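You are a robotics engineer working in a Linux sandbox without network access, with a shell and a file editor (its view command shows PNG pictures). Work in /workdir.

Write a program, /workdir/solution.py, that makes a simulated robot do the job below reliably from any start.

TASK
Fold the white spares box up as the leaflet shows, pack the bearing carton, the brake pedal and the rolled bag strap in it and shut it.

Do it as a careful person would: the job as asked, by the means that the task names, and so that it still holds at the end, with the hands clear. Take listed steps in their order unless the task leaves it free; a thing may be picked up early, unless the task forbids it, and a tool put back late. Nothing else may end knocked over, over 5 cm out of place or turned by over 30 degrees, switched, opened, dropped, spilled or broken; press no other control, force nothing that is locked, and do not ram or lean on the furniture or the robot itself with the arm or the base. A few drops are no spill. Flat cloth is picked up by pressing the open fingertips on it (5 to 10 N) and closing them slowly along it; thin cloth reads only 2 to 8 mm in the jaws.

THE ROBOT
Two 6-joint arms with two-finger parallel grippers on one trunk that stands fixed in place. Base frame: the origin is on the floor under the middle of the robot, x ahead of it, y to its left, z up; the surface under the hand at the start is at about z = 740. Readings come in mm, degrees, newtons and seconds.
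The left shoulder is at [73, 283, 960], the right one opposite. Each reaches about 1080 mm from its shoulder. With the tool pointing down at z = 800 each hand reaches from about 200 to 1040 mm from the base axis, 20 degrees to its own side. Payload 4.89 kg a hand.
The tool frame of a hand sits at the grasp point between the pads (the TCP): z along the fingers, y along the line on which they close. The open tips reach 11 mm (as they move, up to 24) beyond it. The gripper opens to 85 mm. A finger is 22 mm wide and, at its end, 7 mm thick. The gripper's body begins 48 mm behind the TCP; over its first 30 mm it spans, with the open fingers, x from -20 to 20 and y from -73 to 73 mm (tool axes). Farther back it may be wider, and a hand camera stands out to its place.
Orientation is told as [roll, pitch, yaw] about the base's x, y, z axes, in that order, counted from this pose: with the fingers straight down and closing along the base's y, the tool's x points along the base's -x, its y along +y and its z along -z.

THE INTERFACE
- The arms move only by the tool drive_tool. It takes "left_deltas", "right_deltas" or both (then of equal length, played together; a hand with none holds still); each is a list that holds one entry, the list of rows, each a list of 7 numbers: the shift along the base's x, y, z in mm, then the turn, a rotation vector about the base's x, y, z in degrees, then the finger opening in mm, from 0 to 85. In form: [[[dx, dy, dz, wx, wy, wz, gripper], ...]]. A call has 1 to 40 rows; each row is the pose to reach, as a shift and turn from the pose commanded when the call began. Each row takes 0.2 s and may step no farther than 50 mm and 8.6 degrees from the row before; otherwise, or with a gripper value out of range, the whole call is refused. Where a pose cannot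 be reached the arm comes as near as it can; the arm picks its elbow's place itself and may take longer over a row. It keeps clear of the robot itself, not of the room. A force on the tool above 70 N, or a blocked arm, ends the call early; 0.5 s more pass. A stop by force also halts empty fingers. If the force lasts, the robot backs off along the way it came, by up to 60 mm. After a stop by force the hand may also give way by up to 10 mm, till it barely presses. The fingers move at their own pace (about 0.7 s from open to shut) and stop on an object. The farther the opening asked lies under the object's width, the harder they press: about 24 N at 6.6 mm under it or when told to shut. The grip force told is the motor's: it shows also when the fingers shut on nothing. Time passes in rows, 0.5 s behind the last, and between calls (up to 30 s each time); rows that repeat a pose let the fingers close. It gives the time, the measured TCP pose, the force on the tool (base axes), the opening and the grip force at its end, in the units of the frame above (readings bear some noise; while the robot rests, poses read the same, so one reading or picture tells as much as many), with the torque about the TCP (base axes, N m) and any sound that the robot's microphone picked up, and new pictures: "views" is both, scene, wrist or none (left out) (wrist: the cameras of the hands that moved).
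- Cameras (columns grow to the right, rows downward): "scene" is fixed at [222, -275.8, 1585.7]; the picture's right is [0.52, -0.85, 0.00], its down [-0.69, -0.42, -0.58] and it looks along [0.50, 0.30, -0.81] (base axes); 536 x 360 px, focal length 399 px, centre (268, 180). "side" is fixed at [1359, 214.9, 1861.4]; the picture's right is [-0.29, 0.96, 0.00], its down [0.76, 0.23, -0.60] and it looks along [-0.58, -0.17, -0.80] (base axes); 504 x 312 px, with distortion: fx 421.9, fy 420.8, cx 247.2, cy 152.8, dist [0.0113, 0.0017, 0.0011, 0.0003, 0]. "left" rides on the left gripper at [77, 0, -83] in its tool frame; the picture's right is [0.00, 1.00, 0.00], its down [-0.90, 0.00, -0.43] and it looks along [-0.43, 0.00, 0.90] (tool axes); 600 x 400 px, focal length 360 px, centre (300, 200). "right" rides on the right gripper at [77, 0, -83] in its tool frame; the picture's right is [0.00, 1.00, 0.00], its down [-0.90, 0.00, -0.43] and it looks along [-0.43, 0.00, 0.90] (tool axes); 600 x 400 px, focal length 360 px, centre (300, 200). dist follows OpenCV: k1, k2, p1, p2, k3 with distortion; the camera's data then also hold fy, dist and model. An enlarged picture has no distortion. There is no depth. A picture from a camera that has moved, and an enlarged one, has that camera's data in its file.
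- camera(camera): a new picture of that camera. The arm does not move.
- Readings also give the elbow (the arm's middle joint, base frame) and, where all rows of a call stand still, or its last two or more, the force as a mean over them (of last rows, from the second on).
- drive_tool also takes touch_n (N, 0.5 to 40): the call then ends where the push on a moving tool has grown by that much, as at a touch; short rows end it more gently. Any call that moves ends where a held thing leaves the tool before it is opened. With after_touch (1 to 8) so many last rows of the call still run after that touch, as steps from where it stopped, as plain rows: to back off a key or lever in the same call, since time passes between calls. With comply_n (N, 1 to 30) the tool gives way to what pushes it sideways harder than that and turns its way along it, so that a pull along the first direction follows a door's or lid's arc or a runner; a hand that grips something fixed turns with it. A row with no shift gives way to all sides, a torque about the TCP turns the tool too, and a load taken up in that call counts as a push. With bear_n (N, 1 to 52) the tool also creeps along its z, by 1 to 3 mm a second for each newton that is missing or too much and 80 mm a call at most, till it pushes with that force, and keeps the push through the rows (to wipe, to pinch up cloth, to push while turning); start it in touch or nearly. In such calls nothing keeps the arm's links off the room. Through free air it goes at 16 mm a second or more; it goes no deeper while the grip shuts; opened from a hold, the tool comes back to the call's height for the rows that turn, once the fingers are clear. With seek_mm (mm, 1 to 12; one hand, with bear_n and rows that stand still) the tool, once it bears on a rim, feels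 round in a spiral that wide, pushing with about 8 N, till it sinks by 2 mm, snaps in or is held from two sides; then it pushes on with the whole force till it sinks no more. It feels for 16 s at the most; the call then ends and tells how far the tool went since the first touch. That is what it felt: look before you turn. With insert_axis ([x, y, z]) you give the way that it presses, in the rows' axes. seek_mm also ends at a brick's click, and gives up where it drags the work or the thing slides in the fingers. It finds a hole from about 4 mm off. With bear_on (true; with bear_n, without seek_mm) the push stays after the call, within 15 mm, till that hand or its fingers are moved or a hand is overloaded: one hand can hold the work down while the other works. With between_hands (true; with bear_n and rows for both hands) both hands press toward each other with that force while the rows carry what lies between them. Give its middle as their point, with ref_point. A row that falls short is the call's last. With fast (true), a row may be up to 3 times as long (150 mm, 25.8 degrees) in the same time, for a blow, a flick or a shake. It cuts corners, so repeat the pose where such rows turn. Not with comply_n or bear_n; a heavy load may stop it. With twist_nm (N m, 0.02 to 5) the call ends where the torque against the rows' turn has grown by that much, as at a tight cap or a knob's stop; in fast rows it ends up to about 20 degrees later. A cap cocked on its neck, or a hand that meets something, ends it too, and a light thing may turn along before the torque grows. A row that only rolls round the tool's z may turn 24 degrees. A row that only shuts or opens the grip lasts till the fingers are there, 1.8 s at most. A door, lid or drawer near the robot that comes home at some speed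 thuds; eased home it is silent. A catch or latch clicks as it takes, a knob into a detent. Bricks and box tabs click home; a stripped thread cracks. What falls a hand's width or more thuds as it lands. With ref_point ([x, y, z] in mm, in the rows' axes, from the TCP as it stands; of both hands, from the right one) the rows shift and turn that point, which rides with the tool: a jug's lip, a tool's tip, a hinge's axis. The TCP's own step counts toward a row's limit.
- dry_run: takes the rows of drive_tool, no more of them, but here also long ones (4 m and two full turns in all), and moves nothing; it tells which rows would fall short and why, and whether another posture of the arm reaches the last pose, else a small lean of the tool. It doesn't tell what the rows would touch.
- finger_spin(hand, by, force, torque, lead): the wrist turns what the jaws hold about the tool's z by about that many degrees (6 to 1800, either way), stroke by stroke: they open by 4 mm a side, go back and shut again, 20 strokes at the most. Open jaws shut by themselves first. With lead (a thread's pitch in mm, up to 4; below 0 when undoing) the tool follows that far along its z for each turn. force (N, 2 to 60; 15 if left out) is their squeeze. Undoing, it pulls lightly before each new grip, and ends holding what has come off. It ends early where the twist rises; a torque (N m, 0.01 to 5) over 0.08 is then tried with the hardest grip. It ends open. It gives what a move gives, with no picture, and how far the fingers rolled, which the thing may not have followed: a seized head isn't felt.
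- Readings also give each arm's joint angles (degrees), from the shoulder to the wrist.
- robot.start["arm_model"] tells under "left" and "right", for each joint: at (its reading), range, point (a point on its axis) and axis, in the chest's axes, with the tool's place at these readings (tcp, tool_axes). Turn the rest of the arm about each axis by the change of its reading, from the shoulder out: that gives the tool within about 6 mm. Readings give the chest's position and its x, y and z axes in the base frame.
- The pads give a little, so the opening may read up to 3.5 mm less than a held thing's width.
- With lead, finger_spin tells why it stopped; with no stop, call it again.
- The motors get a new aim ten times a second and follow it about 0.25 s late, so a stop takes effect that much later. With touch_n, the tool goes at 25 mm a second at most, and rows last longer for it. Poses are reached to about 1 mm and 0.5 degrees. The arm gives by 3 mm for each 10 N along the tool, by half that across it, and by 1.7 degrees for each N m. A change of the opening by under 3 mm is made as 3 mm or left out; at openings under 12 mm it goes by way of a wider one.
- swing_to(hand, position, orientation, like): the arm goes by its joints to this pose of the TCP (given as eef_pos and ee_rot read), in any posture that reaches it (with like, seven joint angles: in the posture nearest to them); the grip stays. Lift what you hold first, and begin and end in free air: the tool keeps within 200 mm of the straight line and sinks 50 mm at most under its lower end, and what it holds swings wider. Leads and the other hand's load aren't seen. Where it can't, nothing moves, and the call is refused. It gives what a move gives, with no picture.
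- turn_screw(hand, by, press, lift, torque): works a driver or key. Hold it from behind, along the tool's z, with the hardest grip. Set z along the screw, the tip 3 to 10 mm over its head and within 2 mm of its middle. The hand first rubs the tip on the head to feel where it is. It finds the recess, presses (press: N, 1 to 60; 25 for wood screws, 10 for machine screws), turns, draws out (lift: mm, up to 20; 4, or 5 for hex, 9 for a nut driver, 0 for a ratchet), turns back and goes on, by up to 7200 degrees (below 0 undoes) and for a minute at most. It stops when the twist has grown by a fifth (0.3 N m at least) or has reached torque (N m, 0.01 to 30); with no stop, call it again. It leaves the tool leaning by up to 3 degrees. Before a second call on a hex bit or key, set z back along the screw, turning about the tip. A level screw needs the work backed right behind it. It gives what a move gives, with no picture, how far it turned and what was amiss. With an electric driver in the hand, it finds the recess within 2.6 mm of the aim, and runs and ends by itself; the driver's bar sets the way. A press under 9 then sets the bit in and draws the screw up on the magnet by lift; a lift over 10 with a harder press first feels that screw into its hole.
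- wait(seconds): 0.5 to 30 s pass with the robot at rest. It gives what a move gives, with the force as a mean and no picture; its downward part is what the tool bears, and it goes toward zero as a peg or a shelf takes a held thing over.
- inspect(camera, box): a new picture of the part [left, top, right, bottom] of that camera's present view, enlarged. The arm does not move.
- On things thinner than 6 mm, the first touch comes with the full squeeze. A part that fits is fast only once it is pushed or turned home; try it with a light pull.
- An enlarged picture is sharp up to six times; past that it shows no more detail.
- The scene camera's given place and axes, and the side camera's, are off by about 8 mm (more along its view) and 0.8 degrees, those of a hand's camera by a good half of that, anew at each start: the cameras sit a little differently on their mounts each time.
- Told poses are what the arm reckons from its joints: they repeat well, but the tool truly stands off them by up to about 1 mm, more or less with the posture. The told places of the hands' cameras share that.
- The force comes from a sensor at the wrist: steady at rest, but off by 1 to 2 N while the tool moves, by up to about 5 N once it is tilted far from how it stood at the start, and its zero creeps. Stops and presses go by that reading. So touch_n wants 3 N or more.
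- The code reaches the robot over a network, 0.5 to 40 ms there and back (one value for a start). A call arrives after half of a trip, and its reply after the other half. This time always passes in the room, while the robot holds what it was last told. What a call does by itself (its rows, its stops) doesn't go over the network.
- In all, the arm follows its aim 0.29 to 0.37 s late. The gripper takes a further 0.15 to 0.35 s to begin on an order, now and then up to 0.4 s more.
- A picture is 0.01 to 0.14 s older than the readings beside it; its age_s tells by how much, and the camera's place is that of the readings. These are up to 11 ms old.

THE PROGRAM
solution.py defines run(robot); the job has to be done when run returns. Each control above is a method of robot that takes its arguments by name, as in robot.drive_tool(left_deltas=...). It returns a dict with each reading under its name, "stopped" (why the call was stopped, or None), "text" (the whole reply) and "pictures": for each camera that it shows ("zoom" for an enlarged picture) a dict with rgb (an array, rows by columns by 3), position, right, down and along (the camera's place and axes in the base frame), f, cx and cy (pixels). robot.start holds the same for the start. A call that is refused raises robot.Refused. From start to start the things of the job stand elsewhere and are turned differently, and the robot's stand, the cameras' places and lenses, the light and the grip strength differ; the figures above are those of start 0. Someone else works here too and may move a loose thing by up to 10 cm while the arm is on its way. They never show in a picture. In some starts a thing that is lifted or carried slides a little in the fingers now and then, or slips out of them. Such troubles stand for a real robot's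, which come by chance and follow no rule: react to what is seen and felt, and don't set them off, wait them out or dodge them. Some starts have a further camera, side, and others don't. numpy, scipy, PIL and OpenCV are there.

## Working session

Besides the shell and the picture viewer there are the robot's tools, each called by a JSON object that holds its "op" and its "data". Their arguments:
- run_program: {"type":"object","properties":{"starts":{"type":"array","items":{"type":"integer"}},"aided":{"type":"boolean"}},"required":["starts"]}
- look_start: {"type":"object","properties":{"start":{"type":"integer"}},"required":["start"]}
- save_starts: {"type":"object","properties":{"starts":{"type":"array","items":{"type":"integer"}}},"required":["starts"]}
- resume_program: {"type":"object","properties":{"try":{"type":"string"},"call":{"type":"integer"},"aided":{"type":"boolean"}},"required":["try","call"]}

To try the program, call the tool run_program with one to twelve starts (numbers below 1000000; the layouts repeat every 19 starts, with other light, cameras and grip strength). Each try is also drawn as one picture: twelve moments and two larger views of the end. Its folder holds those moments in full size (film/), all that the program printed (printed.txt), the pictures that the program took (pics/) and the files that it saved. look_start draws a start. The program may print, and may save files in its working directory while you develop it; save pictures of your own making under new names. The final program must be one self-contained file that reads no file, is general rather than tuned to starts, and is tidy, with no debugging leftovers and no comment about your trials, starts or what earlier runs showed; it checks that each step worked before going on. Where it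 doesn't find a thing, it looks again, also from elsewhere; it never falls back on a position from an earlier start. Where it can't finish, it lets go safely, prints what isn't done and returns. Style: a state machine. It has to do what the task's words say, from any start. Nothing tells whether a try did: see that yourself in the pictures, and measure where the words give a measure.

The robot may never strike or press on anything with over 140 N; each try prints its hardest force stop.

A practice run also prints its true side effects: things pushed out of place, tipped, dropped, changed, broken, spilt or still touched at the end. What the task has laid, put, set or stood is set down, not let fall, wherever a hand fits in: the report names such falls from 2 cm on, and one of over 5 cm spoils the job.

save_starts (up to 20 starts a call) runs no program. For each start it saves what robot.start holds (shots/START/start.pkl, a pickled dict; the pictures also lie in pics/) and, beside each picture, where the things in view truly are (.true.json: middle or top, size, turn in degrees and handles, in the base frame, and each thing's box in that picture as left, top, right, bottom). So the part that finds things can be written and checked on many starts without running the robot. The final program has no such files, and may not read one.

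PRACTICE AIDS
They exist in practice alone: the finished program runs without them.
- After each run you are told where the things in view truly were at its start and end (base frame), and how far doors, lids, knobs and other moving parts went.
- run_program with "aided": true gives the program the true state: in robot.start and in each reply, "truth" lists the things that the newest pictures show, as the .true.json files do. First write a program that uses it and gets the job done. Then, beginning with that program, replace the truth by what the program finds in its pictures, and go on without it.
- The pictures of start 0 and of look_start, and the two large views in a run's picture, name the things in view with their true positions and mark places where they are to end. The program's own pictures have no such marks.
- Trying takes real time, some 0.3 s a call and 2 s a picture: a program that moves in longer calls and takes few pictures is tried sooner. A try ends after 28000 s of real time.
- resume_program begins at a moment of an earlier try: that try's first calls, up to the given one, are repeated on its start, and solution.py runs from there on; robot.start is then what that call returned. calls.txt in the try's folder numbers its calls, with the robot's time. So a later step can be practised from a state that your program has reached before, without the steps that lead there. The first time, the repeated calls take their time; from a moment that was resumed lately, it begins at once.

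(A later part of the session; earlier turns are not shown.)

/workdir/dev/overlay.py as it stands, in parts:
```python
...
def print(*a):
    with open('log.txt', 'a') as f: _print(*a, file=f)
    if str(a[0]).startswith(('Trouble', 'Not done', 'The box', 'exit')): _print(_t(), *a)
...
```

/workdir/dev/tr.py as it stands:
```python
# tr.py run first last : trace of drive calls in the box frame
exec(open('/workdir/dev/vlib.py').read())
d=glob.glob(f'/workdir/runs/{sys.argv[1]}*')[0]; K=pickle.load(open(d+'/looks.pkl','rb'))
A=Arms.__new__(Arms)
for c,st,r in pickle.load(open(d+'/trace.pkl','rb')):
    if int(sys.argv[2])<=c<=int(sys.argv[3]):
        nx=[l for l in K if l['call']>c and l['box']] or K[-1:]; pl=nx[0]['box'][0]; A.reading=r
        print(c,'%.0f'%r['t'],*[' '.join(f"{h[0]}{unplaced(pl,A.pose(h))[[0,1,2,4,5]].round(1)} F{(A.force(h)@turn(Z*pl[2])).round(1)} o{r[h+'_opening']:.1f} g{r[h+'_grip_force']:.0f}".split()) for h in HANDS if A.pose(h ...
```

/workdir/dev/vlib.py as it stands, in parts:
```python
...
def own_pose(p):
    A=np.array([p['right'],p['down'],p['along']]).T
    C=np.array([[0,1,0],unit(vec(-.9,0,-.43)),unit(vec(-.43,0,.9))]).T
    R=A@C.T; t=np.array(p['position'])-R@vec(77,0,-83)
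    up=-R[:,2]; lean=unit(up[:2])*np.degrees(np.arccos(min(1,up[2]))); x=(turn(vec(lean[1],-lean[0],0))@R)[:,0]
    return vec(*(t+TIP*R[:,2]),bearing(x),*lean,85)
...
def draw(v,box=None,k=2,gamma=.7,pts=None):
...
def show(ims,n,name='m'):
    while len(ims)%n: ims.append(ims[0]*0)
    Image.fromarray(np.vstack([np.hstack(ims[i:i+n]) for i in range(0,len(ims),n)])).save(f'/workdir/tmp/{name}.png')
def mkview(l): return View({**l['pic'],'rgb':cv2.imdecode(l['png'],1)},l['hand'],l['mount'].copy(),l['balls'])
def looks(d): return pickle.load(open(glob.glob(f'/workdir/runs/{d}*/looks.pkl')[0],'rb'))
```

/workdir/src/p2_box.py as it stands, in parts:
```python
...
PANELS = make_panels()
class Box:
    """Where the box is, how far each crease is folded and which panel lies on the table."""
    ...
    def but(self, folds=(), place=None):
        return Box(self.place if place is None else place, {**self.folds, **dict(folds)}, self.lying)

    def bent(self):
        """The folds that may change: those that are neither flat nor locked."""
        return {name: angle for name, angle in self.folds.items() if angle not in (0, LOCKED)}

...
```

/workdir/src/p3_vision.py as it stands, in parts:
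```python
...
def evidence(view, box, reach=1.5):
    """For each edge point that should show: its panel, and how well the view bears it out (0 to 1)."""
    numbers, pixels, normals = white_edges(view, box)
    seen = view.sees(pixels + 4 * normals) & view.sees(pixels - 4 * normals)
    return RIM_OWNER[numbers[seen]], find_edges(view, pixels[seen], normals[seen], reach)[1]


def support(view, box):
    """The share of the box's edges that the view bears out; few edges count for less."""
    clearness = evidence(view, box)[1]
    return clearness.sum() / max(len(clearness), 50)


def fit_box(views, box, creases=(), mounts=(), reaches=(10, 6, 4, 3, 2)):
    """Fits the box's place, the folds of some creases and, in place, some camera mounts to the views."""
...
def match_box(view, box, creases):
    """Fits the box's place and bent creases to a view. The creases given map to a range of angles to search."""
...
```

```bash
cd /workdir; cat > dev/sum.py <<'E'
import sys,re,glob
for d in sorted(sum((glob.glob(f'/workdir/runs/{a}*') for a in sys.argv[1:]),[])):
    L=open(d+'/log.txt').read().split('\n'); print('#',d.split('/')[-1])
    st=[];out=[]
    for i,l in enumerate(L):
        m=re.search(r'loc#(\d+) (\w) s([\d.]+) \[(.*?)\]',l)
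        if m:
            nxt=next((re.search(r'===== (\w+)',x)[1] for x in L[i:] if '=====' in x),'?')
            t=re.search(r'true d\[(.*?)\] yaw(\S+)',l)
            if float(m[3])<0.72: out.append(f'low {m[3]} #{m[1]} {nxt}')
            if nxt.startswith('check'): out.append(nxt+' '+m[3]+l.split(']')[2].split('|')[0])
        if 'STOP' in l or '>>' in l or 'Trouble' in l or 'False' in l: out.append(l[:90])
    print('  '+'\n  '.join(out))
E
python3 dev/sum.py 041 039_start0 039_start2 039_start13
```

```text
# 039_start0
  low 0.70 #49 wings_and_flap
  [408 946] STOP stopped in row 4 (right hand): the held thing left the tool; the commanded 
  check_shut 0.88 bw86 li95 
# 039_start13
  [420 981] STOP stopped in row 4 (right hand): the held thing left the tool; the commanded 
  check_shut 0.83 bw87 li107 
# 039_start2
  [220 478] STOP stopped in row 3 (right hand): the held thing left the tool; the commanded 
  [221 479] STOP stopped in row 3 (right hand): the held thing left the tool; the commanded 
  [351 816] STOP stopped in row 8 (right hand): the held thing left the tool; the commanded 
  Trouble while packing the spares: it slipped from the fingers.
  [432 972] STOP stopped in row 4 (right hand): the held thing left the tool; the commanded 
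  check_shut 0.90 bw86 li94 
# 041_start10
  check_front 0.84 fw90 
  [423 980] STOP stopped in row 4 (right hand): the held thing left the tool; the commanded 
  check_shut 0.83 bw86 li97 
# 041_start11
  check_front 0.91 fw89 
  [411 967] STOP stopped in row 4 (right hand): the held thing left the tool; the commanded 
  check_shut 0.98 bw87 li94 
# 041_start6
  check_front 0.98 fw90 
  [421 959] STOP stopped in row 4 (right hand): the held thing left the tool; the commanded 
  check_shut 0.98 bw87 li93 
# 041_start7
  [219 500] STOP stopped in row 10 (right hand): the held thing left the tool; the commanded
  check_front 0.97 fw90 
  check_shut 0.99 bw87 li92 
# 041_start8
  [219 501] STOP stopped in row 10 (right hand): the held thing left the tool; the commanded
  check_front 0.93 fw90 
  check_shut 0.95 bw87 li94 
# 041_start9
  check_front 0.90 fw90 
  [409 950] STOP stopped in row 4 (right hand): the held thing left the tool; the commanded 
  check_shut 0.94 bw86 li93 
```

```bash
cd /workdir; sed -n '/== stand_up/,/== pack/p' runs/039_start2/log.txt | cut -c1-200; python3 dev/tr.py 039_start2 347 353 r | cut -c1-200; grep -h "take" runs/041*/log.txt | cut -c1-150
```

```text
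[344 803] ===== stand_up -> pack cpu1
[351 816] STOP stopped in row 8 (right hand): the held thing left the tool; the commanded pose is now the measured one
[351 816] take r brake pedal [ 735. -351.  743.  216.    0.    0.] -> [577. -34. 746. 215.] now [ 735.4 -350.8   36. ] TROUBLE
Trouble while packing the spares: it slipped from the fingers.
[367 841] ===== recover -> None cpu1
[379 863] take r brake pedal [ 694. -263.  743.  218.    0.    0.] -> [576. -36. 746. 215.] now [575. -35.  36.] 
[392 890] take r bearing carton [ 663. -303.  743.  216.    0.    0.] -> [605. -76. 746. 305.] now [603.2 -75.9 126. ] 
[405 917] take r rolled bag strap [ 832. -206.  743.  125.    0.    0.] -> [547.   6. 746. 125.] now [545.5   6.  -24.7] 
[409 923] loc#63 r s0.76 [3.  3.4 0. ] bw46 | true d[ 1.9 -3. ] yaw-0.3 fl51 fw89 iw94 lfe90 ls90 lw98 rfe90 rs89 rw99 wt86
[412 925] ===== pack -> shut cpu1
348 809 r[349.9 -50.1 73.6 0.1 -0.1] F[-0.3 0.1 0.4] o59.6 g0  bw42 fw89 iw94 lw98 rfe90 rs89 rw99 wt86
349 812 r[350.2 -49.8 3.6 0.1 -0.1] F[-0.4 0.1 0.9] o59.6 g0  bw42 fw89 iw94 lw98 rfe90 rs89 rw99 wt86
350 814 r[350.3 -49.7 3.9 0.1 -0.1] F[-0.4 0.1 1. ] o36.4 g26  bw42 fw89 iw94 lw98 rfe90 rs89 rw99 wt86
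351 816 r[252.3 -34.8 29.1 -0.3 -0.1] F[-0.3 0.1 0.9] o12.0 g2 stopped in row 8 (right hand): bw42 fw89 iw94 lfe90 rfe90 rs89 rw99 wt86
352 818 r[252.4 -34.3 16.1 -0.1 -0.1] F[-0.7 0. 1.2] o0.0 g21 stopped in row 6 (right hand): bw42 fw89 iw94 lfe90 rfe90 rs89 rw99 wt86
353 820 r[252.2 -34.5 96.2 -0.1 -0.1] F[-0.4 0. 0. ] o0.0 g20  bw42 fl51 fw89 iw94 lfe90 rfe90 rs89 rw99 wt86
[55 91] take r brake pedal [460. -20. 743. 206.   0.   0.] -> [ 700. -316.  743.  215.] now [ 700.  -316.6   36. ] 
[68 119] take l bearing carton [ 552. -160.  743.  187.    0.    0.] -> [880. 164. 743. 215.] now [880.6 164.   36. ] 
[249 570] take l bearing carton [881. 164. 743. 216.   0.   0.] -> [ 736. -124.  743.  215.] now [ 735.8 -123.8   34. ] 
[262 594] take l rolled bag strap [932.  72. 745. 120.  -7.  13.] -> [ 809. -173.  745.  125.] now [ 808.1 -172.4    5. ] 
[370 868] take r brake pedal [ 700. -317.  743.  216.    0.    0.] -> [576. -19. 746. 214.] now [576.2 -19.5  32. ] 
[383 899] take l bearing carton [ 736. -124.  743.  216.    0.    0.] -> [604. -60. 746. 124.] now [603.7 -60.9 -56. ] 
[396 925] take r rolled bag strap [ 807. -174.  743.  125.    0.    0.] -> [547.  23. 746. 124.] now [545.9  22.8   4.1] 
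[55 90] take l brake pedal [ 690. -128.  743.   92.    0.    0.] -> [ 712. -148.  743.   35.] now [ 711.3 -148.5 -146. ] 
[68 119] take r bearing carton [537. -26. 743. 221.   0.   0.] -> [ 700. -232.  743.  305.] now [ 701.8 -232.    34. ] 
[249 572] take l rolled bag strap [869. 279. 743. 210.   0.   0.] -> [520. 176. 743. 215.] now [519.5 177.6   5. ] 
[358 854] take l brake pedal [ 712. -148.  743.  214.    0.    0.] -> [569.   4. 746. 214.] now [ 569.6    3.5 -146. ] 
[371 884] take r bearing carton [ 702. -233.  743.  216.    0.    0.] -> [597. -38. 746. 124.] now [597.7 -36.  -56. ] 
[384 910] take l rolled bag strap [520. 177. 743. 125.   0.   0.] -> [540.  46. 746. 124.] now [540.9  45.7   4.2] 
[55 94] take r brake pedal [ 500. -126.  743.  174.    0.    0.] -> [ 772. -232.  743.  215.] now [ 772. -232.   36.] 
[68 116] take r bearing carton [ 686. -225.  743.  161.    0.    0.] -> [ 700. -268.  743.  215.] now [ 699.7 -267.9   36. ] 
[249 563] take l rolled bag strap [951.  99. 745. 120.  -7.  13.] -> [ 797. -149.  745.  125.] now [ 796.1 -147.8    5. ] 
[262 586] take r rolled bag strap [ 795. -150.  743.  215.    0.    0.] -> [ 796. -148.  743.  215.] now [ 796.6 -148.     5. ] 
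[368 853] take r brake pedal [ 772. -232.  743.  216.    0.    0.] -> [565.   2. 746. 215.] now [565.4   1.7  34. ] 
[381 878] take r bearing carton [ 700. -268.  743.  216.    0.    0.] -> [594. -39. 746. 305.] now [592.8 -37.5 124. ] 
[394 905] take r rolled bag strap [ 796. -148.  743.  125.    0.    0.] -> [536.  44. 746. 125.] now [535.   43.    4.9] 
[55 92] take r brake pedal [ 577. -135.  743.  225.    0.    0.] -> [ 784. -352.  743.  215.] now [ 784.6 -352.6   34. ] 
[68 119] take l bearing carton [550. -54. 743. 171.   0.   0.] -> [820. 224. 743. 215.] now [820.6 224.6  36. ] 
[249 579] take l bearing carton [821. 225. 743. 216.   0.   0.] -> [ 724. -136.  743.  215.] now [ 723.4 -136.6   34. ] 
[262 606] take l rolled bag strap [1015.  159.  747.  120.  -14.   24.] -> [ 797. -185.  747.  125.] now [ 796.3 -184.     5. ] 
[368 888] take r brake pedal [ 785. -353.  743.  214.    0.    0.] -> [579. -36. 746. 215.] now [579.4 -36.9  34. ] 
[381 921] take l bearing carton [ 723. -137.  743.  214.    0.    0.] -> [608. -77. 746. 125.] now [608.  -77.7 -54. ] 
[394 947] take r rolled bag strap [ 798. -183.  743.  125.    0.    0.] -> [550.   6. 746. 125.] now [550.5   6.9   4.6] 
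[55 92] take l brake pedal [480.  74. 743. 203.   0.   0.] -> [ 676. -148.  743.  215.] now [ 676. -148.   34.] 
[68 114] take l bearing carton [ 593. -138.  743.  156.    0.    0.] -> [ 676. -232.  743.  125.] now [ 676.6 -231.4   36. ] 
[248 574] take l rolled bag strap [901. 293. 743. 210.   0.   0.] -> [ 748. -112.  743.  215.] now [ 748.  -113.2    5. ] 
[355 857] take l brake pedal [ 676. -148.  743.  214.    0.    0.] -> [558.  23. 746. 215.] now [558.   21.9  34. ] 
[368 884] take l bearing carton [ 677. -231.  743.  216.    0.    0.] -> [587. -18. 746. 305.] now [587.4 -19.  124. ] 
[381 911] take l rolled bag strap [ 747. -113.  743.  125.    0.    0.] -> [529.  64. 746. 125.] now [528.8  64.9   5. ] 
[55 94] take l bearing carton [401. -39. 743. 199.   0.   0.] -> [ 592. -244.  743.  215.] now [ 592. -244.   34.] 
[68 115] take l rolled bag strap [851. 116. 743. 210.   0.   0.] -> [892. 164. 743. 215.] now [892. 164.   5.] 
[248 563] take l rolled bag strap [892. 165. 743. 215.   0.   0.] -> [ 736. -112.  743.  215.] now [ 734.2 -112.     5. ] 
[356 839] take r brake pedal [ 678. -263.  743.  182.    0.    0.] -> [569.   2. 746. 215.] now [569.1  -0.   34. ] 
[369 870] take l bearing carton [ 592. -244.  743.  216.    0.    0.] -> [597. -39. 746. 125.] now [596.4 -39.9 -56. ] 
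[382 892] take l rolled bag strap [ 735. -112.  743.  125.    0.    0.] -> [539.  44. 746. 125.] now [538.9  43.1   4.7] 
```

{"op": "run_program", "data": {"starts": [12,14,15,16,17,18], "aided": true}}

```text
start 12: the program ran to its end; ended at 165 s after 114 calls; force stops 0; side effects: none; picture: runs/042_start12/film.png
truly, at the start (base frame, mm): white spares box middle [554.0, 215.0, 742.0], turned -146.0 degrees; bearing carton middle [559.0, -105.0, 749.0], turned -72.0 degrees; white spares box inside top [555.0, 214.0, 743.0], turned -146.0 degrees; brake pedal middle [457.0, -93.0, 748.0], turned 117.0 degrees; rolled bag strap middle [855.0, 65.0, 749.0], turned -36.0 degrees; box leaflet middle [902.0, -187.0, 873.0], turned -145.0 degrees; white spares box lid flap middle [695.0, 5.0, 742.0], turned to -0.0 degrees (shut 90.0, open 0.0); white spares box left side middle [649.0, 279.0, 742.0], turned to -0.0 degrees (shut 90.0, open 0.0); white spares box left front ear middle [598.0, 355.0, 742.0], turned to -0.0 degrees (shut 90.0, open 0.0); white spares box right lid wing middle [566.0, 11.0, 741.0], turned to 0.0 degrees (shut 90.0, open 0.0); white spares box left back ear middle [698.0, 205.0, 742.0], turned to 0.0 degrees (shut 90.0, open 0.0); white spares box lid middle [651.0, 71.0, 741.0], turned to 0.1 degrees (shut 90.0, open 0.0); white spares box front wall middle [505.0, 289.0, 742.0], turned to -0.1 degrees (shut 90.0, open 0.0); white spares box wall top middle [490.0, 311.0, 742.0], turned to 0.0 degrees (shut 90.0, open 0.0); white spares box inner wall middle [476.0, 332.0, 741.0], turned to 0.0 degrees (shut 90.0, open 0.0); white spares box right back ear middle [509.0, 78.0, 742.0], turned to 0.0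 degrees (shut 90.0, open 0.0)
truly, at the end (base frame, mm): white spares box middle [554.0, 215.0, 742.0], turned -146.0 degrees; bearing carton middle [559.0, -105.0, 749.0], turned -72.0 degrees; white spares box inside top [555.0, 214.0, 743.0], turned -146.0 degrees; brake pedal middle [457.0, -93.0, 748.0], turned 117.0 degrees; rolled bag strap middle [855.0, 65.0, 749.0], turned -36.0 degrees; white spares box inner wall middle [476.0, 332.0, 741.0], turned to 0.0 degrees (shut 90.0, open 0.0); white spares box wall top middle [490.0, 311.0, 742.0], turned to 0.0 degrees (shut 90.0, open 0.0); white spares box front wall middle [505.0, 289.0, 742.0], turned to -0.1 degrees (shut 90.0, open 0.0); white spares box right side middle [460.0, 151.0, 742.0], turned to -0.0 degrees (shut 90.0, open 0.0); white spares box right front ear middle [409.0, 228.0, 742.0], turned to -0.0 degrees (shut 90.0, open 0.0); white spares box left front ear middle [598.0, 355.0, 742.0], turned to -0.0 degrees (shut 90.0, open 0.0); white spares box back wall middle [604.0, 141.0, 742.0], turned to -0.1 degrees (shut 90.0, open 0.0); white spares box right back ear middle [509.0, 78.0, 742.0], turned to 0.0 degrees (shut 90.0, open 0.0); white spares box left side middle [649.0, 279.0, 742.0], turned to -0.0 degrees (shut 90.0, open 0.0); white spares box left back ear middle [698.0, 205.0, 742.0], turned to 0.0 degrees (shut 90.0, open 0.0); white spares box lid middle [651.0, 71.0, 741.0], turned to 0.1 degrees (shut 90.0, open 0.0)
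truly, parts that move: white spares box lid flap turns from 90 (shut) to 0 (open) degrees: -0 at the start, -0 to -0 on the way, -0 at the end; white spares box left side turns from 90 (shut) to 0 (open) degrees: -0 at the start, -0 to -0 on the way, -0 at the end; white spares box left front ear turns from 90 (shut) to 0 (open) degrees: -0 at the start, -0 to -0 on the way, -0 at the end; white spares box right lid wing turns from 90 (shut) to 0 (open) degrees: 0 at the start, 0 to 0 on the way, 0 at the end; white spares box left back ear turns from 90 (shut) to 0 (open) degrees: 0 at the start, 0 to 0 on the way, 0 at the end; white spares box lid turns from 90 (shut) to 0 (open) degrees: 0.1 at the start, 0.1 to 0.1 on the way, 0.1 at the end; white spares box front wall turns from 90 (shut) to 0 (open) degrees: -0.1 at the start, -0.1 to -0.1 on the way, -0.1 at the end; white spares box wall top turns from 90 (shut) to 0 (open) degrees: 0 at the start, 0 to 0 on the way, 0 at the end
[38 53] Trouble while finding the box and the spares: the arms would meet.
[76 109] Trouble while finding the box and the spares: the arms would meet.
[114 165] Trouble while finding the box and the spares: the arms would meet.
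[114 165] Not done: finding the box and the spares and all that follows.

start 14: the program ran to its end; ended at 1029 s after 441 calls; force stops 0; side effects: none; picture: runs/042_start14/film.png
truly, at the start (base frame, mm): white spares box middle [678.0, 57.0, 741.0], turned -137.0 degrees; bearing carton middle [587.0, -126.0, 749.0], turned -16.0 degrees; white spares box inside top [679.0, 56.0, 743.0], turned -137.0 degrees; brake pedal middle [458.0, -20.0, 748.0], turned 61.0 degrees; rolled bag strap middle [912.0, 106.0, 749.0], turned 23.0 degrees; white spares box left front ear middle [699.0, 202.0, 741.0], turned to -0.0 degrees (shut 90.0, open 0.0); white spares box right back ear middle [654.0, -85.0, 741.0], turned to 0.0 degrees (shut 90.0, open 0.0); white spares box right side middle [594.0, -20.0, 741.0], turned to 0.0 degrees (shut 90.0, open 0.0); white spares box inner wall middle [582.0, 161.0, 741.0], turned to 0.0 degrees (shut 90.0, open 0.0); white spares box wall top middle [600.0, 142.0, 741.0], turned to -0.0 degrees (shut 90.0, open 0.0); white spares box right lid wing middle [720.0, -143.0, 741.0], turned to 0.0 degrees (shut 90.0, open 0.0); white spares box front wall middle [617.0, 123.0, 741.0], turned to -0.0 degrees (shut 90.0, open 0.0); white spares box left side middle [762.0, 135.0, 741.0], turned to 0.0 degrees (shut 90.0, open 0.0); white spares box right front ear middle [531.0, 47.0, 741.0], turned to -0.0 degrees (shut 90.0, open 0.0); white spares box back wall middle [738.0, -8.0, 741.0], turned to -0.0 degrees (shut 90.0, open 0.0); white spares box left back ear middle [821.0, 69.0, 741.0], turned to 0.0 degrees (shut 90.0, open 0.0)
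truly, at the end (base frame, mm): white spares box middle [559.0, -3.0, 741.0], turned -55.0 degrees; bearing carton middle [593.0, -41.0, 752.0], turned 35.0 degrees; white spares box inside top [561.0, -2.0, 743.0], turned -55.0 degrees; brake pedal middle [562.0, 0.0, 751.0], turned 35.0 degrees; rolled bag strap middle [534.0, 43.0, 752.0], turned 27.0 degrees; white spares box right front ear middle [544.0, -91.0, 764.0], turned to 89.6 degrees (shut 90.0, open 0.0); white spares box left lid wing middle [514.0, 69.0, 770.0], turned to 98.2 degrees (shut 90.0, open 0.0); white spares box left side middle [507.0, 72.0, 764.0], turned to 89.7 degrees (shut 90.0, open 0.0); white spares box left back ear middle [573.0, 88.0, 764.0], turned to 89.4 degrees (shut 90.0, open 0.0); white spares box wall top middle [507.0, -39.0, 787.0], turned to 84.6 degrees (shut 90.0, open 0.0); white spares box front wall middle [505.0, -41.0, 764.0], turned to 89.4 degrees (shut 90.0, open 0.0); white spares box right side middle [612.0, -78.0, 764.0], turned to 89.1 degrees (shut 90.0, open 0.0); white spares box lid flap middle [514.0, -35.0, 769.0], turned to 87.1 degrees (shut 90.0, open 0.0); white spares box inner wall middle [511.0, -37.0, 765.0], turned to 94.4 degrees (shut 90.0, open 0.0); white spares box right lid wing middle [611.0, -69.0, 771.0], turned to 98.8 degrees (shut 90.0, open 0.0); white spares box left front ear middle [471.0, 12.0, 764.0], turned to 89.6 degrees (shut 90.0, open 0.0)
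truly, parts that move: white spares box left front ear turns from 90 (shut) to 0 (open) degrees: -0 at the start, -66.5 to 152.4 on the way, 89.6 at the end; white spares box right back ear turns from 90 (shut) to 0 (open) degrees: 0 at the start, -66.4 to 151.9 on the way, 89.3 at the end; white spares box right side turns from 90 (shut) to 0 (open) degrees: 0 at the start, 0 to 156.9 on the way, 89.1 at the end; white spares box inner wall turns from 90 (shut) to 0 (open) degrees: 0 at the start, -0.2 to 108.9 on the way, 94.4 at the end; white spares box wall top turns from 90 (shut) to 0 (open) degrees: -0 at the start, -0 to 98.3 on the way, 84.6 at the end; white spares box right lid wing turns from 90 (shut) to 0 (open) degrees: 0 at the start, 0 to 166.2 on the way, 98.8 at the end; white spares box front wall turns from 90 (shut) to 0 (open) degrees: -0 at the start, -0 to 90.7 on the way, 89.4 at the end; white spares box left side turns from 90 (shut) to 0 (open) degrees: 0 at the start, 0 to 156.9 on the way, 89.7 at the end
[441 1029] The box is folded, packed and shut.

start 15: the program ran to its end; ended at 1049 s after 466 calls; force stops 0; side effects: none; picture: runs/042_start15/film.png
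truly, at the start (base frame, mm): white spares box middle [671.0, -18.0, 741.0], turned -174.0 degrees; bearing carton middle [550.0, -271.0, 749.0], turned -140.0 degrees; white spares box inside top [671.0, -20.0, 743.0], turned -174.0 degrees; brake pedal middle [500.0, -163.0, 748.0], turned 2.0 degrees; rolled bag strap middle [925.0, -73.0, 749.0], turned -31.0 degrees; white spares box right front ear middle [548.0, 62.0, 741.0], turned to -0.0 degrees (shut 90.0, open 0.0); white spares box inner wall middle [657.0, 122.0, 741.0], turned to 0.0 degrees (shut 90.0, open 0.0); white spares box wall top middle [660.0, 96.0, 741.0], turned to -0.0 degrees (shut 90.0, open 0.0); white spares box lid flap middle [696.0, -270.0, 741.0], turned to 0.0 degrees (shut 90.0, open 0.0); white spares box front wall middle [662.0, 70.0, 741.0], turned to -0.0 degrees (shut 90.0, open 0.0); white spares box right side middle [557.0, -30.0, 741.0], turned to 0.0 degrees (shut 90.0, open 0.0); white spares box right lid wing middle [585.0, -204.0, 741.0], turned to 0.0 degrees (shut 90.0, open 0.0); white spares box lid middle [688.0, -191.0, 741.0], turned to -0.0 degrees (shut 90.0, open 0.0); white spares box left front ear middle [775.0, 84.0, 741.0], turned to -0.0 degrees (shut 90.0, open 0.0); white spares box right back ear middle [566.0, -118.0, 741.0], turned to 0.0 degrees (shut 90.0, open 0.0); white spares box left lid wing middle [791.0, -183.0, 741.0], turned to 0.0 degrees (shut 90.0, open 0.0)
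truly, at the end (base frame, mm): white spares box middle [567.0, -21.0, 741.0], turned -55.0 degrees; bearing carton middle [603.0, -61.0, 752.0], turned 35.0 degrees; white spares box inside top [568.0, -20.0, 743.0], turned -55.0 degrees; brake pedal middle [573.0, -20.0, 751.0], turned 35.0 degrees; rolled bag strap middle [544.0, 24.0, 752.0], turned -28.0 degrees; white spares box right front ear middle [551.0, -109.0, 764.0], turned to 89.6 degrees (shut 90.0, open 0.0); white spares box wall top middle [515.0, -57.0, 787.0], turned to 85.5 degrees (shut 90.0, open 0.0); white spares box front wall middle [512.0, -59.0, 764.0], turned to 89.4 degrees (shut 90.0, open 0.0); white spares box left lid wing middle [522.0, 51.0, 771.0], turned to 98.3 degrees (shut 90.0, open 0.0); white spares box left side middle [515.0, 54.0, 764.0], turned to 90.3 degrees (shut 90.0, open 0.0); white spares box lid flap middle [521.0, -53.0, 770.0], turned to 87.2 degrees (shut 90.0, open 0.0); white spares box inner wall middle [518.0, -55.0, 765.0], turned to 93.6 degrees (shut 90.0, open 0.0); white spares box left back ear middle [582.0, 69.0, 764.0], turned to 89.4 degrees (shut 90.0, open 0.0); white spares box right side middle [619.0, -97.0, 764.0], turned to 89.1 degrees (shut 90.0, open 0.0); white spares box right lid wing middle [619.0, -89.0, 771.0], turned to 97.6 degrees (shut 90.0, open 0.0); white spares box lid middle [573.0, -17.0, 787.0], turned to 92.2 degrees (shut 90.0, open 0.0)
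truly, parts that move: white spares box right front ear turns from 90 (shut) to 0 (open) degrees: -0 at the start, -69.1 to 155 on the way, 89.6 at the end; white spares box inner wall turns from 90 (shut) to 0 (open) degrees: 0 at the start, -1.1 to 108.7 on the way, 93.6 at the end; white spares box wall top turns from 90 (shut) to 0 (open) degrees: -0 at the start, -0.1 to 98.3 on the way, 85.5 at the end; white spares box lid flap turns from 90 (shut) to 0 (open) degrees: 0 at the start, 0 to 101.2 on the way, 87.2 at the end; white spares box front wall turns from 90 (shut) to 0 (open) degrees: -0 at the start, -0 to 90.6 on the way, 89.4 at the end; white spares box right side turns from 90 (shut) to 0 (open) degrees: 0 at the start, 0 to 157.7 on the way, 89.1 at the end; white spares box right lid wing turns from 90 (shut) to 0 (open) degrees: 0 at the start, 0 to 163.7 on the way, 97.6 at the end; white spares box lid turns from 90 (shut) to 0 (open) degrees: -0 at the start, -0.1 to 92.2 on the way, 92.2 at the end
[466 1049] The box is folded, packed and shut.

start 16: the program ran to its end; ended at 1157 s after 502 calls; force stops 0; side effects: none; picture: runs/042_start16/film.png
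truly, at the start (base frame, mm): white spares box middle [622.0, 74.0, 741.0], turned -146.0 degrees; bearing carton middle [401.0, -23.0, 749.0], turned -152.0 degrees; white spares box inside top [623.0, 72.0, 743.0], turned -146.0 degrees; brake pedal middle [552.0, -164.0, 748.0], turned -157.0 degrees; rolled bag strap middle [868.0, 133.0, 749.0], turned 163.0 degrees; white spares box left front ear middle [666.0, 213.0, 741.0], turned to -0.0 degrees (shut 90.0, open 0.0); white spares box left side middle [717.0, 137.0, 741.0], turned to 0.0 degrees (shut 90.0, open 0.0); white spares box front wall middle [573.0, 148.0, 741.0], turned to -0.0 degrees (shut 90.0, open 0.0); white spares box wall top middle [558.0, 170.0, 741.0], turned to -0.0 degrees (shut 90.0, open 0.0); white spares box inner wall middle [544.0, 191.0, 741.0], turned to 0.0 degrees (shut 90.0, open 0.0); white spares box left back ear middle [766.0, 63.0, 741.0], turned to 0.0 degrees (shut 90.0, open 0.0); white spares box back wall middle [672.0, -1.0, 741.0], turned to -0.0 degrees (shut 90.0, open 0.0); white spares box right lid wing middle [633.0, -130.0, 741.0], turned to 0.0 degrees (shut 90.0, open 0.0); white spares box left lid wing middle [806.0, -15.0, 741.0], turned to 0.0 degrees (shut 90.0, open 0.0); white spares box right front ear middle [476.0, 87.0, 741.0], turned to -0.0 degrees (shut 90.0, open 0.0); white spares box right back ear middle [576.0, -63.0, 741.0], turned to 0.0 degrees (shut 90.0, open 0.0)
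truly, at the end (base frame, mm): white spares box middle [559.0, -1.0, 741.0], turned -55.0 degrees; bearing carton middle [591.0, -40.0, 752.0], turned 34.0 degrees; white spares box inside top [560.0, 0.0, 743.0], turned -55.0 degrees; brake pedal middle [562.0, 1.0, 751.0], turned -146.0 degrees; rolled bag strap middle [534.0, 43.0, 752.0], turned 168.0 degrees; white spares box left lid wing middle [514.0, 71.0, 771.0], turned to 97.8 degrees (shut 90.0, open 0.0); white spares box right front ear middle [542.0, -89.0, 764.0], turned to 89.6 degrees (shut 90.0, open 0.0); white spares box left side middle [507.0, 75.0, 764.0], turned to 89.9 degrees (shut 90.0, open 0.0); white spares box left back ear middle [574.0, 90.0, 764.0], turned to 89.4 degrees (shut 90.0, open 0.0); white spares box wall top middle [506.0, -37.0, 787.0], turned to 87.6 degrees (shut 90.0, open 0.0); white spares box front wall middle [504.0, -39.0, 764.0], turned to 89.3 degrees (shut 90.0, open 0.0); white spares box right side middle [611.0, -76.0, 764.0], turned to 89.1 degrees (shut 90.0, open 0.0); white spares box right lid wing middle [610.0, -68.0, 771.0], turned to 99.0 degrees (shut 90.0, open 0.0); white spares box lid flap middle [513.0, -32.0, 770.0], turned to 87.2 degrees (shut 90.0, open 0.0); white spares box inner wall middle [510.0, -35.0, 765.0], turned to 91.4 degrees (shut 90.0, open 0.0); white spares box left front ear middle [471.0, 15.0, 764.0], turned to 89.6 degrees (shut 90.0, open 0.0)
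truly, parts that move: white spares box left front ear turns from 90 (shut) to 0 (open) degrees: -0 at the start, -60.9 to 153.5 on the way, 89.6 at the end; white spares box left side turns from 90 (shut) to 0 (open) degrees: 0 at the start, 0 to 155.1 on the way, 89.9 at the end; white spares box front wall turns from 90 (shut) to 0 (open) degrees: -0 at the start, -0 to 90.6 on the way, 89.3 at the end; white spares box wall top turns from 90 (shut) to 0 (open) degrees: -0 at the start, -0.1 to 97.8 on the way, 87.6 at the end; white spares box inner wall turns from 90 (shut) to 0 (open) degrees: 0 at the start, -0.2 to 109.1 on the way, 91.4 at the end; white spares box left back ear turns from 90 (shut) to 0 (open) degrees: 0 at the start, -60.9 to 154.2 on the way, 89.4 at the end; white spares box back wall turns from 90 (shut) to 0 (open) degrees: -0 at the start, -0.9 to 90.6 on the way, 87.2 at the end; white spares box right lid wing turns from 90 (shut) to 0 (open) degrees: 0 at the start, 0 to 166.6 on the way, 99 at the end
[356 828] Trouble while folding the lid's wings and flap: the box is not as expected.
[502 1157] The box is folded, packed and shut.

start 17: the program ran to its end; ended at 1072 s after 472 calls; force stops 0; side effects: none; picture: runs/042_start17/film.png
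truly, at the start (base frame, mm): white spares box middle [570.0, 64.0, 741.0], turned -112.0 degrees; bearing carton middle [683.0, -188.0, 749.0], turned 136.0 degrees; white spares box inside top [571.0, 64.0, 743.0], turned -112.0 degrees; brake pedal middle [497.0, -84.0, 749.0], turned 48.0 degrees; rolled bag strap middle [883.0, -22.0, 749.0], turned -46.0 degrees; white spares box left front ear middle [527.0, 204.0, 741.0], turned to -0.0 degrees (shut 90.0, open 0.0); white spares box left side middle [612.0, 170.0, 741.0], turned to 0.0 degrees (shut 90.0, open 0.0); white spares box front wall middle [487.0, 98.0, 741.0], turned to -0.0 degrees (shut 90.0, open 0.0); white spares box wall top middle [463.0, 107.0, 741.0], turned to 0.0 degrees (shut 90.0, open 0.0); white spares box inner wall middle [439.0, 117.0, 741.0], turned to 0.0 degrees (shut 90.0, open 0.0); white spares box right lid wing middle [694.0, -97.0, 741.0], turned to 0.0 degrees (shut 90.0, open 0.0); white spares box left back ear middle [694.0, 137.0, 741.0], turned to 0.0 degrees (shut 90.0, open 0.0); white spares box right back ear middle [610.0, -74.0, 741.0], turned to 0.0 degrees (shut 90.0, open 0.0); white spares box back wall middle [653.0, 31.0, 741.0], turned to -0.0 degrees (shut 90.0, open 0.0); white spares box right front ear middle [442.0, -7.0, 741.0], turned to 0.0 degrees (shut 90.0, open 0.0); white spares box right side middle [527.0, -42.0, 741.0], turned to -0.0 degrees (shut 90.0, open 0.0)
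truly, at the end (base frame, mm): white spares box middle [557.0, -1.0, 741.0], turned -54.0 degrees; bearing carton middle [592.0, -39.0, 752.0], turned 35.0 degrees; white spares box inside top [558.0, 0.0, 743.0], turned -54.0 degrees; brake pedal middle [563.0, 0.0, 751.0], turned 37.0 degrees; rolled bag strap middle [532.0, 42.0, 752.0], turned -70.0 degrees; white spares box right front ear middle [542.0, -89.0, 764.0], turned to 89.6 degrees (shut 90.0, open 0.0); white spares box left lid wing middle [511.0, 70.0, 770.0], turned to 98.5 degrees (shut 90.0, open 0.0); white spares box left back ear middle [569.0, 90.0, 764.0], turned to 89.4 degrees (shut 90.0, open 0.0); white spares box left side middle [503.0, 73.0, 764.0], turned to 89.9 degrees (shut 90.0, open 0.0); white spares box wall top middle [505.0, -38.0, 787.0], turned to 86.9 degrees (shut 90.0, open 0.0); white spares box front wall middle [502.0, -40.0, 764.0], turned to 89.3 degrees (shut 90.0, open 0.0); white spares box right side middle [610.0, -75.0, 764.0], turned to 89.1 degrees (shut 90.0, open 0.0); white spares box lid flap middle [512.0, -33.0, 769.0], turned to 87.0 degrees (shut 90.0, open 0.0); white spares box inner wall middle [508.0, -36.0, 765.0], turned to 92.2 degrees (shut 90.0, open 0.0); white spares box right lid wing middle [610.0, -68.0, 770.0], turned to 95.1 degrees (shut 90.0, open 0.0); white spares box left front ear middle [468.0, 13.0, 764.0], turned to 89.6 degrees (shut 90.0, open 0.0)
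truly, parts that move: white spares box left front ear turns from 90 (shut) to 0 (open) degrees: -0 at the start, -68.2 to 152.8 on the way, 89.6 at the end; white spares box left side turns from 90 (shut) to 0 (open) degrees: 0 at the start, 0 to 157.4 on the way, 89.9 at the end; white spares box front wall turns from 90 (shut) to 0 (open) degrees: -0 at the start, -0 to 90.7 on the way, 89.3 at the end; white spares box wall top turns from 90 (shut) to 0 (open) degrees: 0 at the start, -0.3 to 98.4 on the way, 86.9 at the end; white spares box inner wall turns from 90 (shut) to 0 (open) degrees: 0 at the start, -0.3 to 109.3 on the way, 92.2 at the end; white spares box right lid wing turns from 90 (shut) to 0 (open) degrees: 0 at the start, 0 to 159.8 on the way, 95.1 at the end; white spares box left back ear turns from 90 (shut) to 0 (open) degrees: 0 at the start, -68.1 to 152.3 on the way, 89.4 at the end; white spares box right back ear turns from 90 (shut) to 0 (open) degrees: 0 at the start, -65.7 to 155.7 on the way, 89.3 at the end
[401 914] Trouble while packing the spares: the rolled bag strap is not in the fingers.
[472 1072] The box is folded, packed and shut.

start 18: the program ran to its end; ended at 994 s after 412 calls; force stops 0; side effects: none; picture: runs/042_start18/film.png
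truly, at the start (base frame, mm): white spares box middle [688.0, 56.0, 742.0], turned -23.0 degrees; bearing carton middle [713.0, -238.0, 749.0], turned 116.0 degrees; white spares box inside top [689.0, 57.0, 743.0], turned -23.0 degrees; brake pedal middle [504.0, -80.0, 748.0], turned 68.0 degrees; rolled bag strap middle [1054.0, 123.0, 749.0], turned -110.0 degrees; white spares box left lid wing middle [661.0, 258.0, 742.0], turned to 0.0 degrees (shut 90.0, open 0.0); white spares box left back ear middle [617.0, 182.0, 742.0], turned to 0.0 degrees (shut 90.0, open 0.0); white spares box left side middle [583.0, 100.0, 742.0], turned to -0.0 degrees (shut 90.0, open 0.0); white spares box lid middle [755.0, 216.0, 742.0], turned to 0.1 degrees (shut 90.0, open 0.0); white spares box back wall middle [723.0, 138.0, 742.0], turned to -0.0 degrees (shut 90.0, open 0.0); white spares box lid flap middle [786.0, 289.0, 742.0], turned to -0.0 degrees (shut 90.0, open 0.0); white spares box inner wall middle [634.0, -74.0, 742.0], turned to 0.0 degrees (shut 90.0, open 0.0); white spares box left front ear middle [548.0, 15.0, 742.0], turned to -0.0 degrees (shut 90.0, open 0.0); white spares box wall top middle [644.0, -50.0, 742.0], turned to 0.0 degrees (shut 90.0, open 0.0); white spares box right lid wing middle [852.0, 178.0, 742.0], turned to 0.0 degrees (shut 90.0, open 0.0); white spares box right front ear middle [758.0, -73.0, 742.0], turned to -0.0 degrees (shut 90.0, open 0.0)
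truly, at the end (base frame, mm): white spares box middle [570.0, -12.0, 741.0], turned -55.0 degrees; bearing carton middle [604.0, -51.0, 752.0], turned 35.0 degrees; white spares box inside top [571.0, -11.0, 743.0], turned -55.0 degrees; brake pedal middle [575.0, -10.0, 751.0], turned 36.0 degrees; rolled bag strap middle [545.0, 32.0, 752.0], turned -74.0 degrees; white spares box right front ear middle [554.0, -101.0, 764.0], turned to 89.6 degrees (shut 90.0, open 0.0); white spares box left lid wing middle [525.0, 59.0, 771.0], turned to 99.0 degrees (shut 90.0, open 0.0); white spares box wall top middle [518.0, -49.0, 787.0], turned to 86.1 degrees (shut 90.0, open 0.0); white spares box left side middle [517.0, 63.0, 764.0], turned to 90.0 degrees (shut 90.0, open 0.0); white spares box left back ear middle [584.0, 78.0, 764.0], turned to 89.4 degrees (shut 90.0, open 0.0); white spares box front wall middle [515.0, -51.0, 764.0], turned to 89.3 degrees (shut 90.0, open 0.0); white spares box lid flap middle [525.0, -44.0, 770.0], turned to 87.4 degrees (shut 90.0, open 0.0); white spares box inner wall middle [521.0, -47.0, 765.0], turned to 92.9 degrees (shut 90.0, open 0.0); white spares box right side middle [623.0, -87.0, 764.0], turned to 89.1 degrees (shut 90.0, open 0.0); white spares box right lid wing middle [622.0, -79.0, 771.0], turned to 99.5 degrees (shut 90.0, open 0.0); white spares box left front ear middle [482.0, 3.0, 764.0], turned to 89.6 degrees (shut 90.0, open 0.0)
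truly, parts that move: white spares box left lid wing turns from 90 (shut) to 0 (open) degrees: 0 at the start, 0 to 165.1 on the way, 99 at the end; white spares box left back ear turns from 90 (shut) to 0 (open) degrees: 0 at the start, -68.4 to 152.9 on the way, 89.4 at the end; white spares box left side turns from 90 (shut) to 0 (open) degrees: -0 at the start, -0 to 157.5 on the way, 90 at the end; white spares box lid turns from 90 (shut) to 0 (open) degrees: 0.1 at the start, -0.3 to 91.9 on the way, 91.9 at the end; white spares box back wall turns from 90 (shut) to 0 (open) degrees: -0 at the start, -1 to 90.6 on the way, 87.1 at the end; white spares box lid flap turns from 90 (shut) to 0 (open) degrees: -0 at the start, -0 to 104.2 on the way, 87.4 at the end; white spares box inner wall turns from 90 (shut) to 0 (open) degrees: 0 at the start, -0.3 to 108.7 on the way, 92.9 at the end; white spares box left front ear turns from 90 (shut) to 0 (open) degrees: -0 at the start, -68.4 to 153.3 on the way, 89.6 at the end
[412 994] The box is folded, packed and shut.
```

```bash
cd /workdir; python3 dev/sum.py 042; python3 dev/tr.py 042_start12 28 40 l | cut -c1-150 | tail -5;  grep -B8 -A12 Trouble runs/042_start16/log.txt | cut -c1-190; grep -B5 -A8 Trouble runs/042_start17/log.txt | cut -c1-190
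```

```text
# 042_start12
  Trouble while finding the box and the spares: the arms would meet.
  Trouble while finding the box and the spares: the arms would meet.
  Trouble while finding the box and the spares: the arms would meet.
# 042_start14
  check_front 0.85 fw90 
  [423 977] STOP stopped in row 4 (right hand): the held thing left the tool; the commanded 
  check_shut 0.95 bw86 li94 
# 042_start15
  check_front 0.96 fw89 
  check_shut 0.98 bw87 li93 
# 042_start16
  check_front 0.93 fw90 
  low 0.51 #53 recover
  Trouble while folding the lid's wings and flap: the box is not as expected.
  [484 1105] STOP stopped in row 4 (right hand): the held thing left the tool; the commanded
  check_shut 0.92 bw87 li93 
# 042_start17
  check_front 0.95 fw89 
  Trouble while packing the spares: the rolled bag strap is not in the fingers.
  check_shut 0.97 bw87 li93 
# 042_start18
  check_front 0.82 fw91 
  [393 940] STOP stopped in row 4 (right hand): the held thing left the tool; the commanded 
  [401 961] STOP stopped in row 3 (right hand): the held thing left the tool; the commanded 
  check_shut 0.90 bw87 li94 
29 40  
30 44  
33 48  
36 52  
39 57  
[317 728] loc#49 l s0.95 [ 0.7 -0.4  0.2] fl7 | true d[-0.3 18.7] yaw-0.4 bw46 iw91 lbe86 ls89 lw99 rbe86 rs89 wt88
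[324 740] lift_edge l flap True level -1.0
[330 751] loc#50 l s0.98 [1.6 0.8 0.1] fl54 | true d[-0.5 16.9] yaw-0.5 bw46 fl51 iw91 lbe86 ls89 lw99 rbe86 rs89 wt88
[335 767] loc#51 l s0.98 [-2.5 -0.8 -0.2]  | true d[ 0.2 19.4] yaw-0.3 bw45 fl51 iw91 lbe86 lfe90 ls89 lw99 rbe86 wt88
[339 774] hold l F[ 1.1  0.2 35.2] at[0.2 0.5 0.8]
[342 779] loc#52 r s0.98 [-0.3 -0.6 -0. ]  | true d[-0.2 20. ] yaw-0.3 bw45 fl51 iw91 lbe86 ls89 lw99 rbe86 rs89 wt88
[349 791] lift_edge r right wing True level -1.4
[356 828] loc#53 r s0.51 [-0.1  0.5 -0.1] rw76 | true d[ 0.2 19.8] yaw-0.2 bw45 fl51 iw91 lbe86 ls89 lw99 rbe86 rs89 rw98 wt88
Trouble while folding the lid's wings and flap: the box is not as expected.
[372 858] ===== recover -> None cpu2
[375 865] loc#58 r s0.88 [-0.3 -0.8  0.2]  | true d[ 1.1 19.9] yaw-0.3 bw45 fl51 iw91 lbe86 lw99 rbe85 rfe90 rs89 rw98 wt88
[379 872] hold r F[ 0.1 -0.6 32.1] at[0.3 0.5 0.8]
[382 877] loc#59 l s0.94 [1.5 0.6 0.2] lw99 | true d[ 0.7 18.3] yaw-0.4 bw45 fl51 iw91 lbe86 ls89 lw99 rbe85 rs89 rw98 wt88
[385 882] loc#60 l s0.98 [1.3 0.3 0.1] fl53 | true d[ 0.3 17. ] yaw-0.5 bw45 fl51 iw91 lbe86 ls89 lw99 rbe85 rs89 rw98 wt88
[390 897] loc#61 l s0.96 [-2.  -0.9 -0.2]  | true d[ 0.6 19.2] yaw-0.3 bw45 fl50 iw91 lbe86 lfe90 ls89 lw99 rbe85 rw98 wt88
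[394 904] hold l F[ 1.8  0.6 34.8] at[-0.   0.3  0.8]
[397 909] loc#62 r s0.74 [-1.9 -1.4 -0.1] rw76 | true d[ 0.5 21.6] yaw-0.2 bw45 fl50 iw91 lbe86 ls89 lw99 rbe85 rs89 rw98 wt88
[404 947] loc#63 r s0.72 [-0.4 -0.1  0.3] rw98 | true d[ 0.7 21.9] yaw-0.5 bw45 fl50 iw91 lbe86 ls89 lw99 rbe85 rs89 rw100 wt88
[406 952] ===== wings_and_flap -> stand_up cpu2
[409 957] loc#64 l s0.99 [ 2.4  2.9 -0.2] bw44 | true d[ 1.1 17.5] yaw-0.3 bw45 fw89 iw91 lbe86 lfe90 ls89 lw99 rbe85 rfe90 rs89 wt88
[417 976] loc#65 r s0.83 [-0.7 -0.3  0.2] bw43 | true d[-0.3 -0.1] yaw-0.5 fl50 fw89 iw91 lfe90 ls90 lw99 rfe90 rs89 rw100 wt88
[367 852] loc#55 r s0.90 [ 1.9 -0.7  0.3] bw46 | true d[-1.8 -1.6] yaw+0.5 fl51 fw89 iw92 lfe90 ls90 lw99 rfe90 rs89 rw96 wt87
[368 853] ===== stand_up -> pack cpu1
[381 876] take l brake pedal [520. 177. 743. 214.   0.   0.] -> [568.   2. 746. 215.] now [568.2   1.9  36. ] 
[394 903] take l bearing carton [ 689. -207.  743.  216.    0.    0.] -> [597. -39. 746. 125.] now [596.6 -38.7 -56. ] 
[401 914] take l rolled bag strap [ 772. -137.  743.  125.    0.    0.] -> [539.  44. 746. 125.] now [ 771.8 -136.5    5. ] TROUBLE
Trouble while packing the spares: the rolled bag strap is not in the fingers.
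[416 939] ===== recover -> None cpu2
[428 963] take l rolled bag strap [775. -80. 743. 155.   0.   0.] -> [537.  44. 746. 124.] now [537.3  43.8 -25.6] 
[432 972] loc#67 r s0.89 [3.8 0.4 0.4] bw45 | true d[-1.7 -2.9] yaw+0.3 fl51 fw89 iw92 lfe90 ls90 lw99 rfe90 rs89 rw96 wt87
[435 974] ===== pack -> shut cpu1
[438 979] loc#69 r s0.97 [-1.9 -0.9 -0.3] bw42 | true d[-1.4 -0.9] yaw+0.5 fw89 iw92 lbe86 lfe90 ls90 rbe85 rfe90 rs89 rw96 wt87
[441 983] loc#70 r s0.83 [-0.2 -0.4  0.1]  | true d[-1.6 -0.5] yaw+0.5 bw43 fw89 iw92 lbe86 lfe90 ls90 rbe85 rfe90 rs89 wt87
[445 990] hold r F[ 0.4 -0.6 13.2] at[-0.1 -0.1 -2.5]
[464 1043] ===== shut -> check_shut cpu1
```

```bash
cd /workdir; cat > tmp/a.py <<'E'
import sys; sys.path.insert(0,"/workdir/dev")
from vlib import *
L=looks('042_start16')
ims=[]
for i in (53,62):
    l=L[i]; v=mkview(l); T=l['truth']; b=T['white spares box']
    f={k:t['now'] for k,t in T.items() if 'now' in t and k in PANELS}
    box=Box(*l['box']); 
    print(i,box.place,{k:round(x) for k,x in box.folds.items() if x})
    tb=fit_box([v],box.but({'right wing':98}),box.bent())
    print(tb.place, tb.folds['right wing'], support(v,tb))
    m=match_box(v,box,l['creases']); print(m.folds['right wing'],support(v,m))
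    b0=fit_box([v],box,box.bent())
    print([(a,round((evidence(v,b0.but({'right wing':a}),2)[1]-.5).sum()),len(evidence(v,b0.but({'right wing':a}),2)[1])) for a in range(66,112,3)])
    ims+= [draw(v,tb,1),draw(v,m,1)]
show(ims,2)
E
python3 tmp/a.py; python3 - <<'E'
import sys; sys.path.insert(0,"/workdir/dev")
from vlib import *
for l in looks('042_start12')[:14]: print(l['call'],l['hand'],own_pose(l['pic']).round())
E
```

```text
53 [564.61   0.57 -55.71] {'front wall': 90, 'wall top': 90, 'inner wall': 90, 'back wall': 45, 'flap': 54, 'right side': 90, 'right front ear': 90, 'right back ear': 85, 'right wing': 94, 'left side': 90, 'left front ear': 90, 'left back ear': 86, 'left wing': 98}
[564.68   1.01 -55.73] 97.67935597275434 0.5899974
75.5986209477299 0.51417935
[(66, 11, 70), (69, 11, 72), (72, 11, 74), (75, 1, 111), (78, 16, 87), (81, 0, 118), (84, -18, 150), (87, -16, 138), (90, -13, 138), (93, -7, 136), (96, 15, 139), (99, 16, 140), (102, -4, 138), (105, -14, 138), (108, -15, 138), (111, -15, 137)]
62 [563.82   1.71 -55.67] {'front wall': 90, 'wall top': 90, 'inner wall': 90, 'back wall': 46, 'flap': 50, 'right side': 90, 'right front ear': 90, 'right back ear': 85, 'right wing': 100, 'left side': 90, 'left front ear': 90, 'left back ear': 86, 'left wing': 98}
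[563.28   1.1  -55.76] 97.84719690822429 0.6040026
76.37357674862618 0.73716336
[(66, 14, 71), (69, 13, 73), (72, 13, 75), (75, 2, 112), (78, 18, 88), (81, 2, 122), (84, -17, 149), (87, -13, 137), (90, -10, 136), (93, -5, 135), (96, 16, 138), (99, 18, 140), (102, -1, 139), (105, -13, 139), (108, -14, 139), (111, -14, 138)]
3 left [ 680.  291. 1153.   90.   -0.    0.   85.]
5 right [ 680. -192. 1153.  -90.   -0.    0.   85.]
8 left [ 560.  242. 1153.   90.   -0.   -0.   85.]
10 right [ 560. -242. 1152.  -90.   -0.    0.   85.]
13 left [ 740.  342. 1153.   90.   -0.   -0.   85.]
15 right [ 740. -142. 1153.  -90.   -0.    1.   85.]
19 left [586. 222. 928.  90.   0.  -4.  85.]
22 left [ 515.  212. 1008.  150.    3.   -2.   85.]
25 left [ 556.  153.  889. -150.    3.    2.   85.]
28 left [587. 120. 928. -90.   0.   4.  85.]
32 right [581. 122. 928. -90.  -0.   4.  85.]
35 right [ 552.  156.  888. -150.    3.    2.   85.]
38 right [ 509.  214. 1008.  150.    3.   -2.   85.]
41 left [ 679.  292. 1153.   90.    0.   -1.   85.]
```

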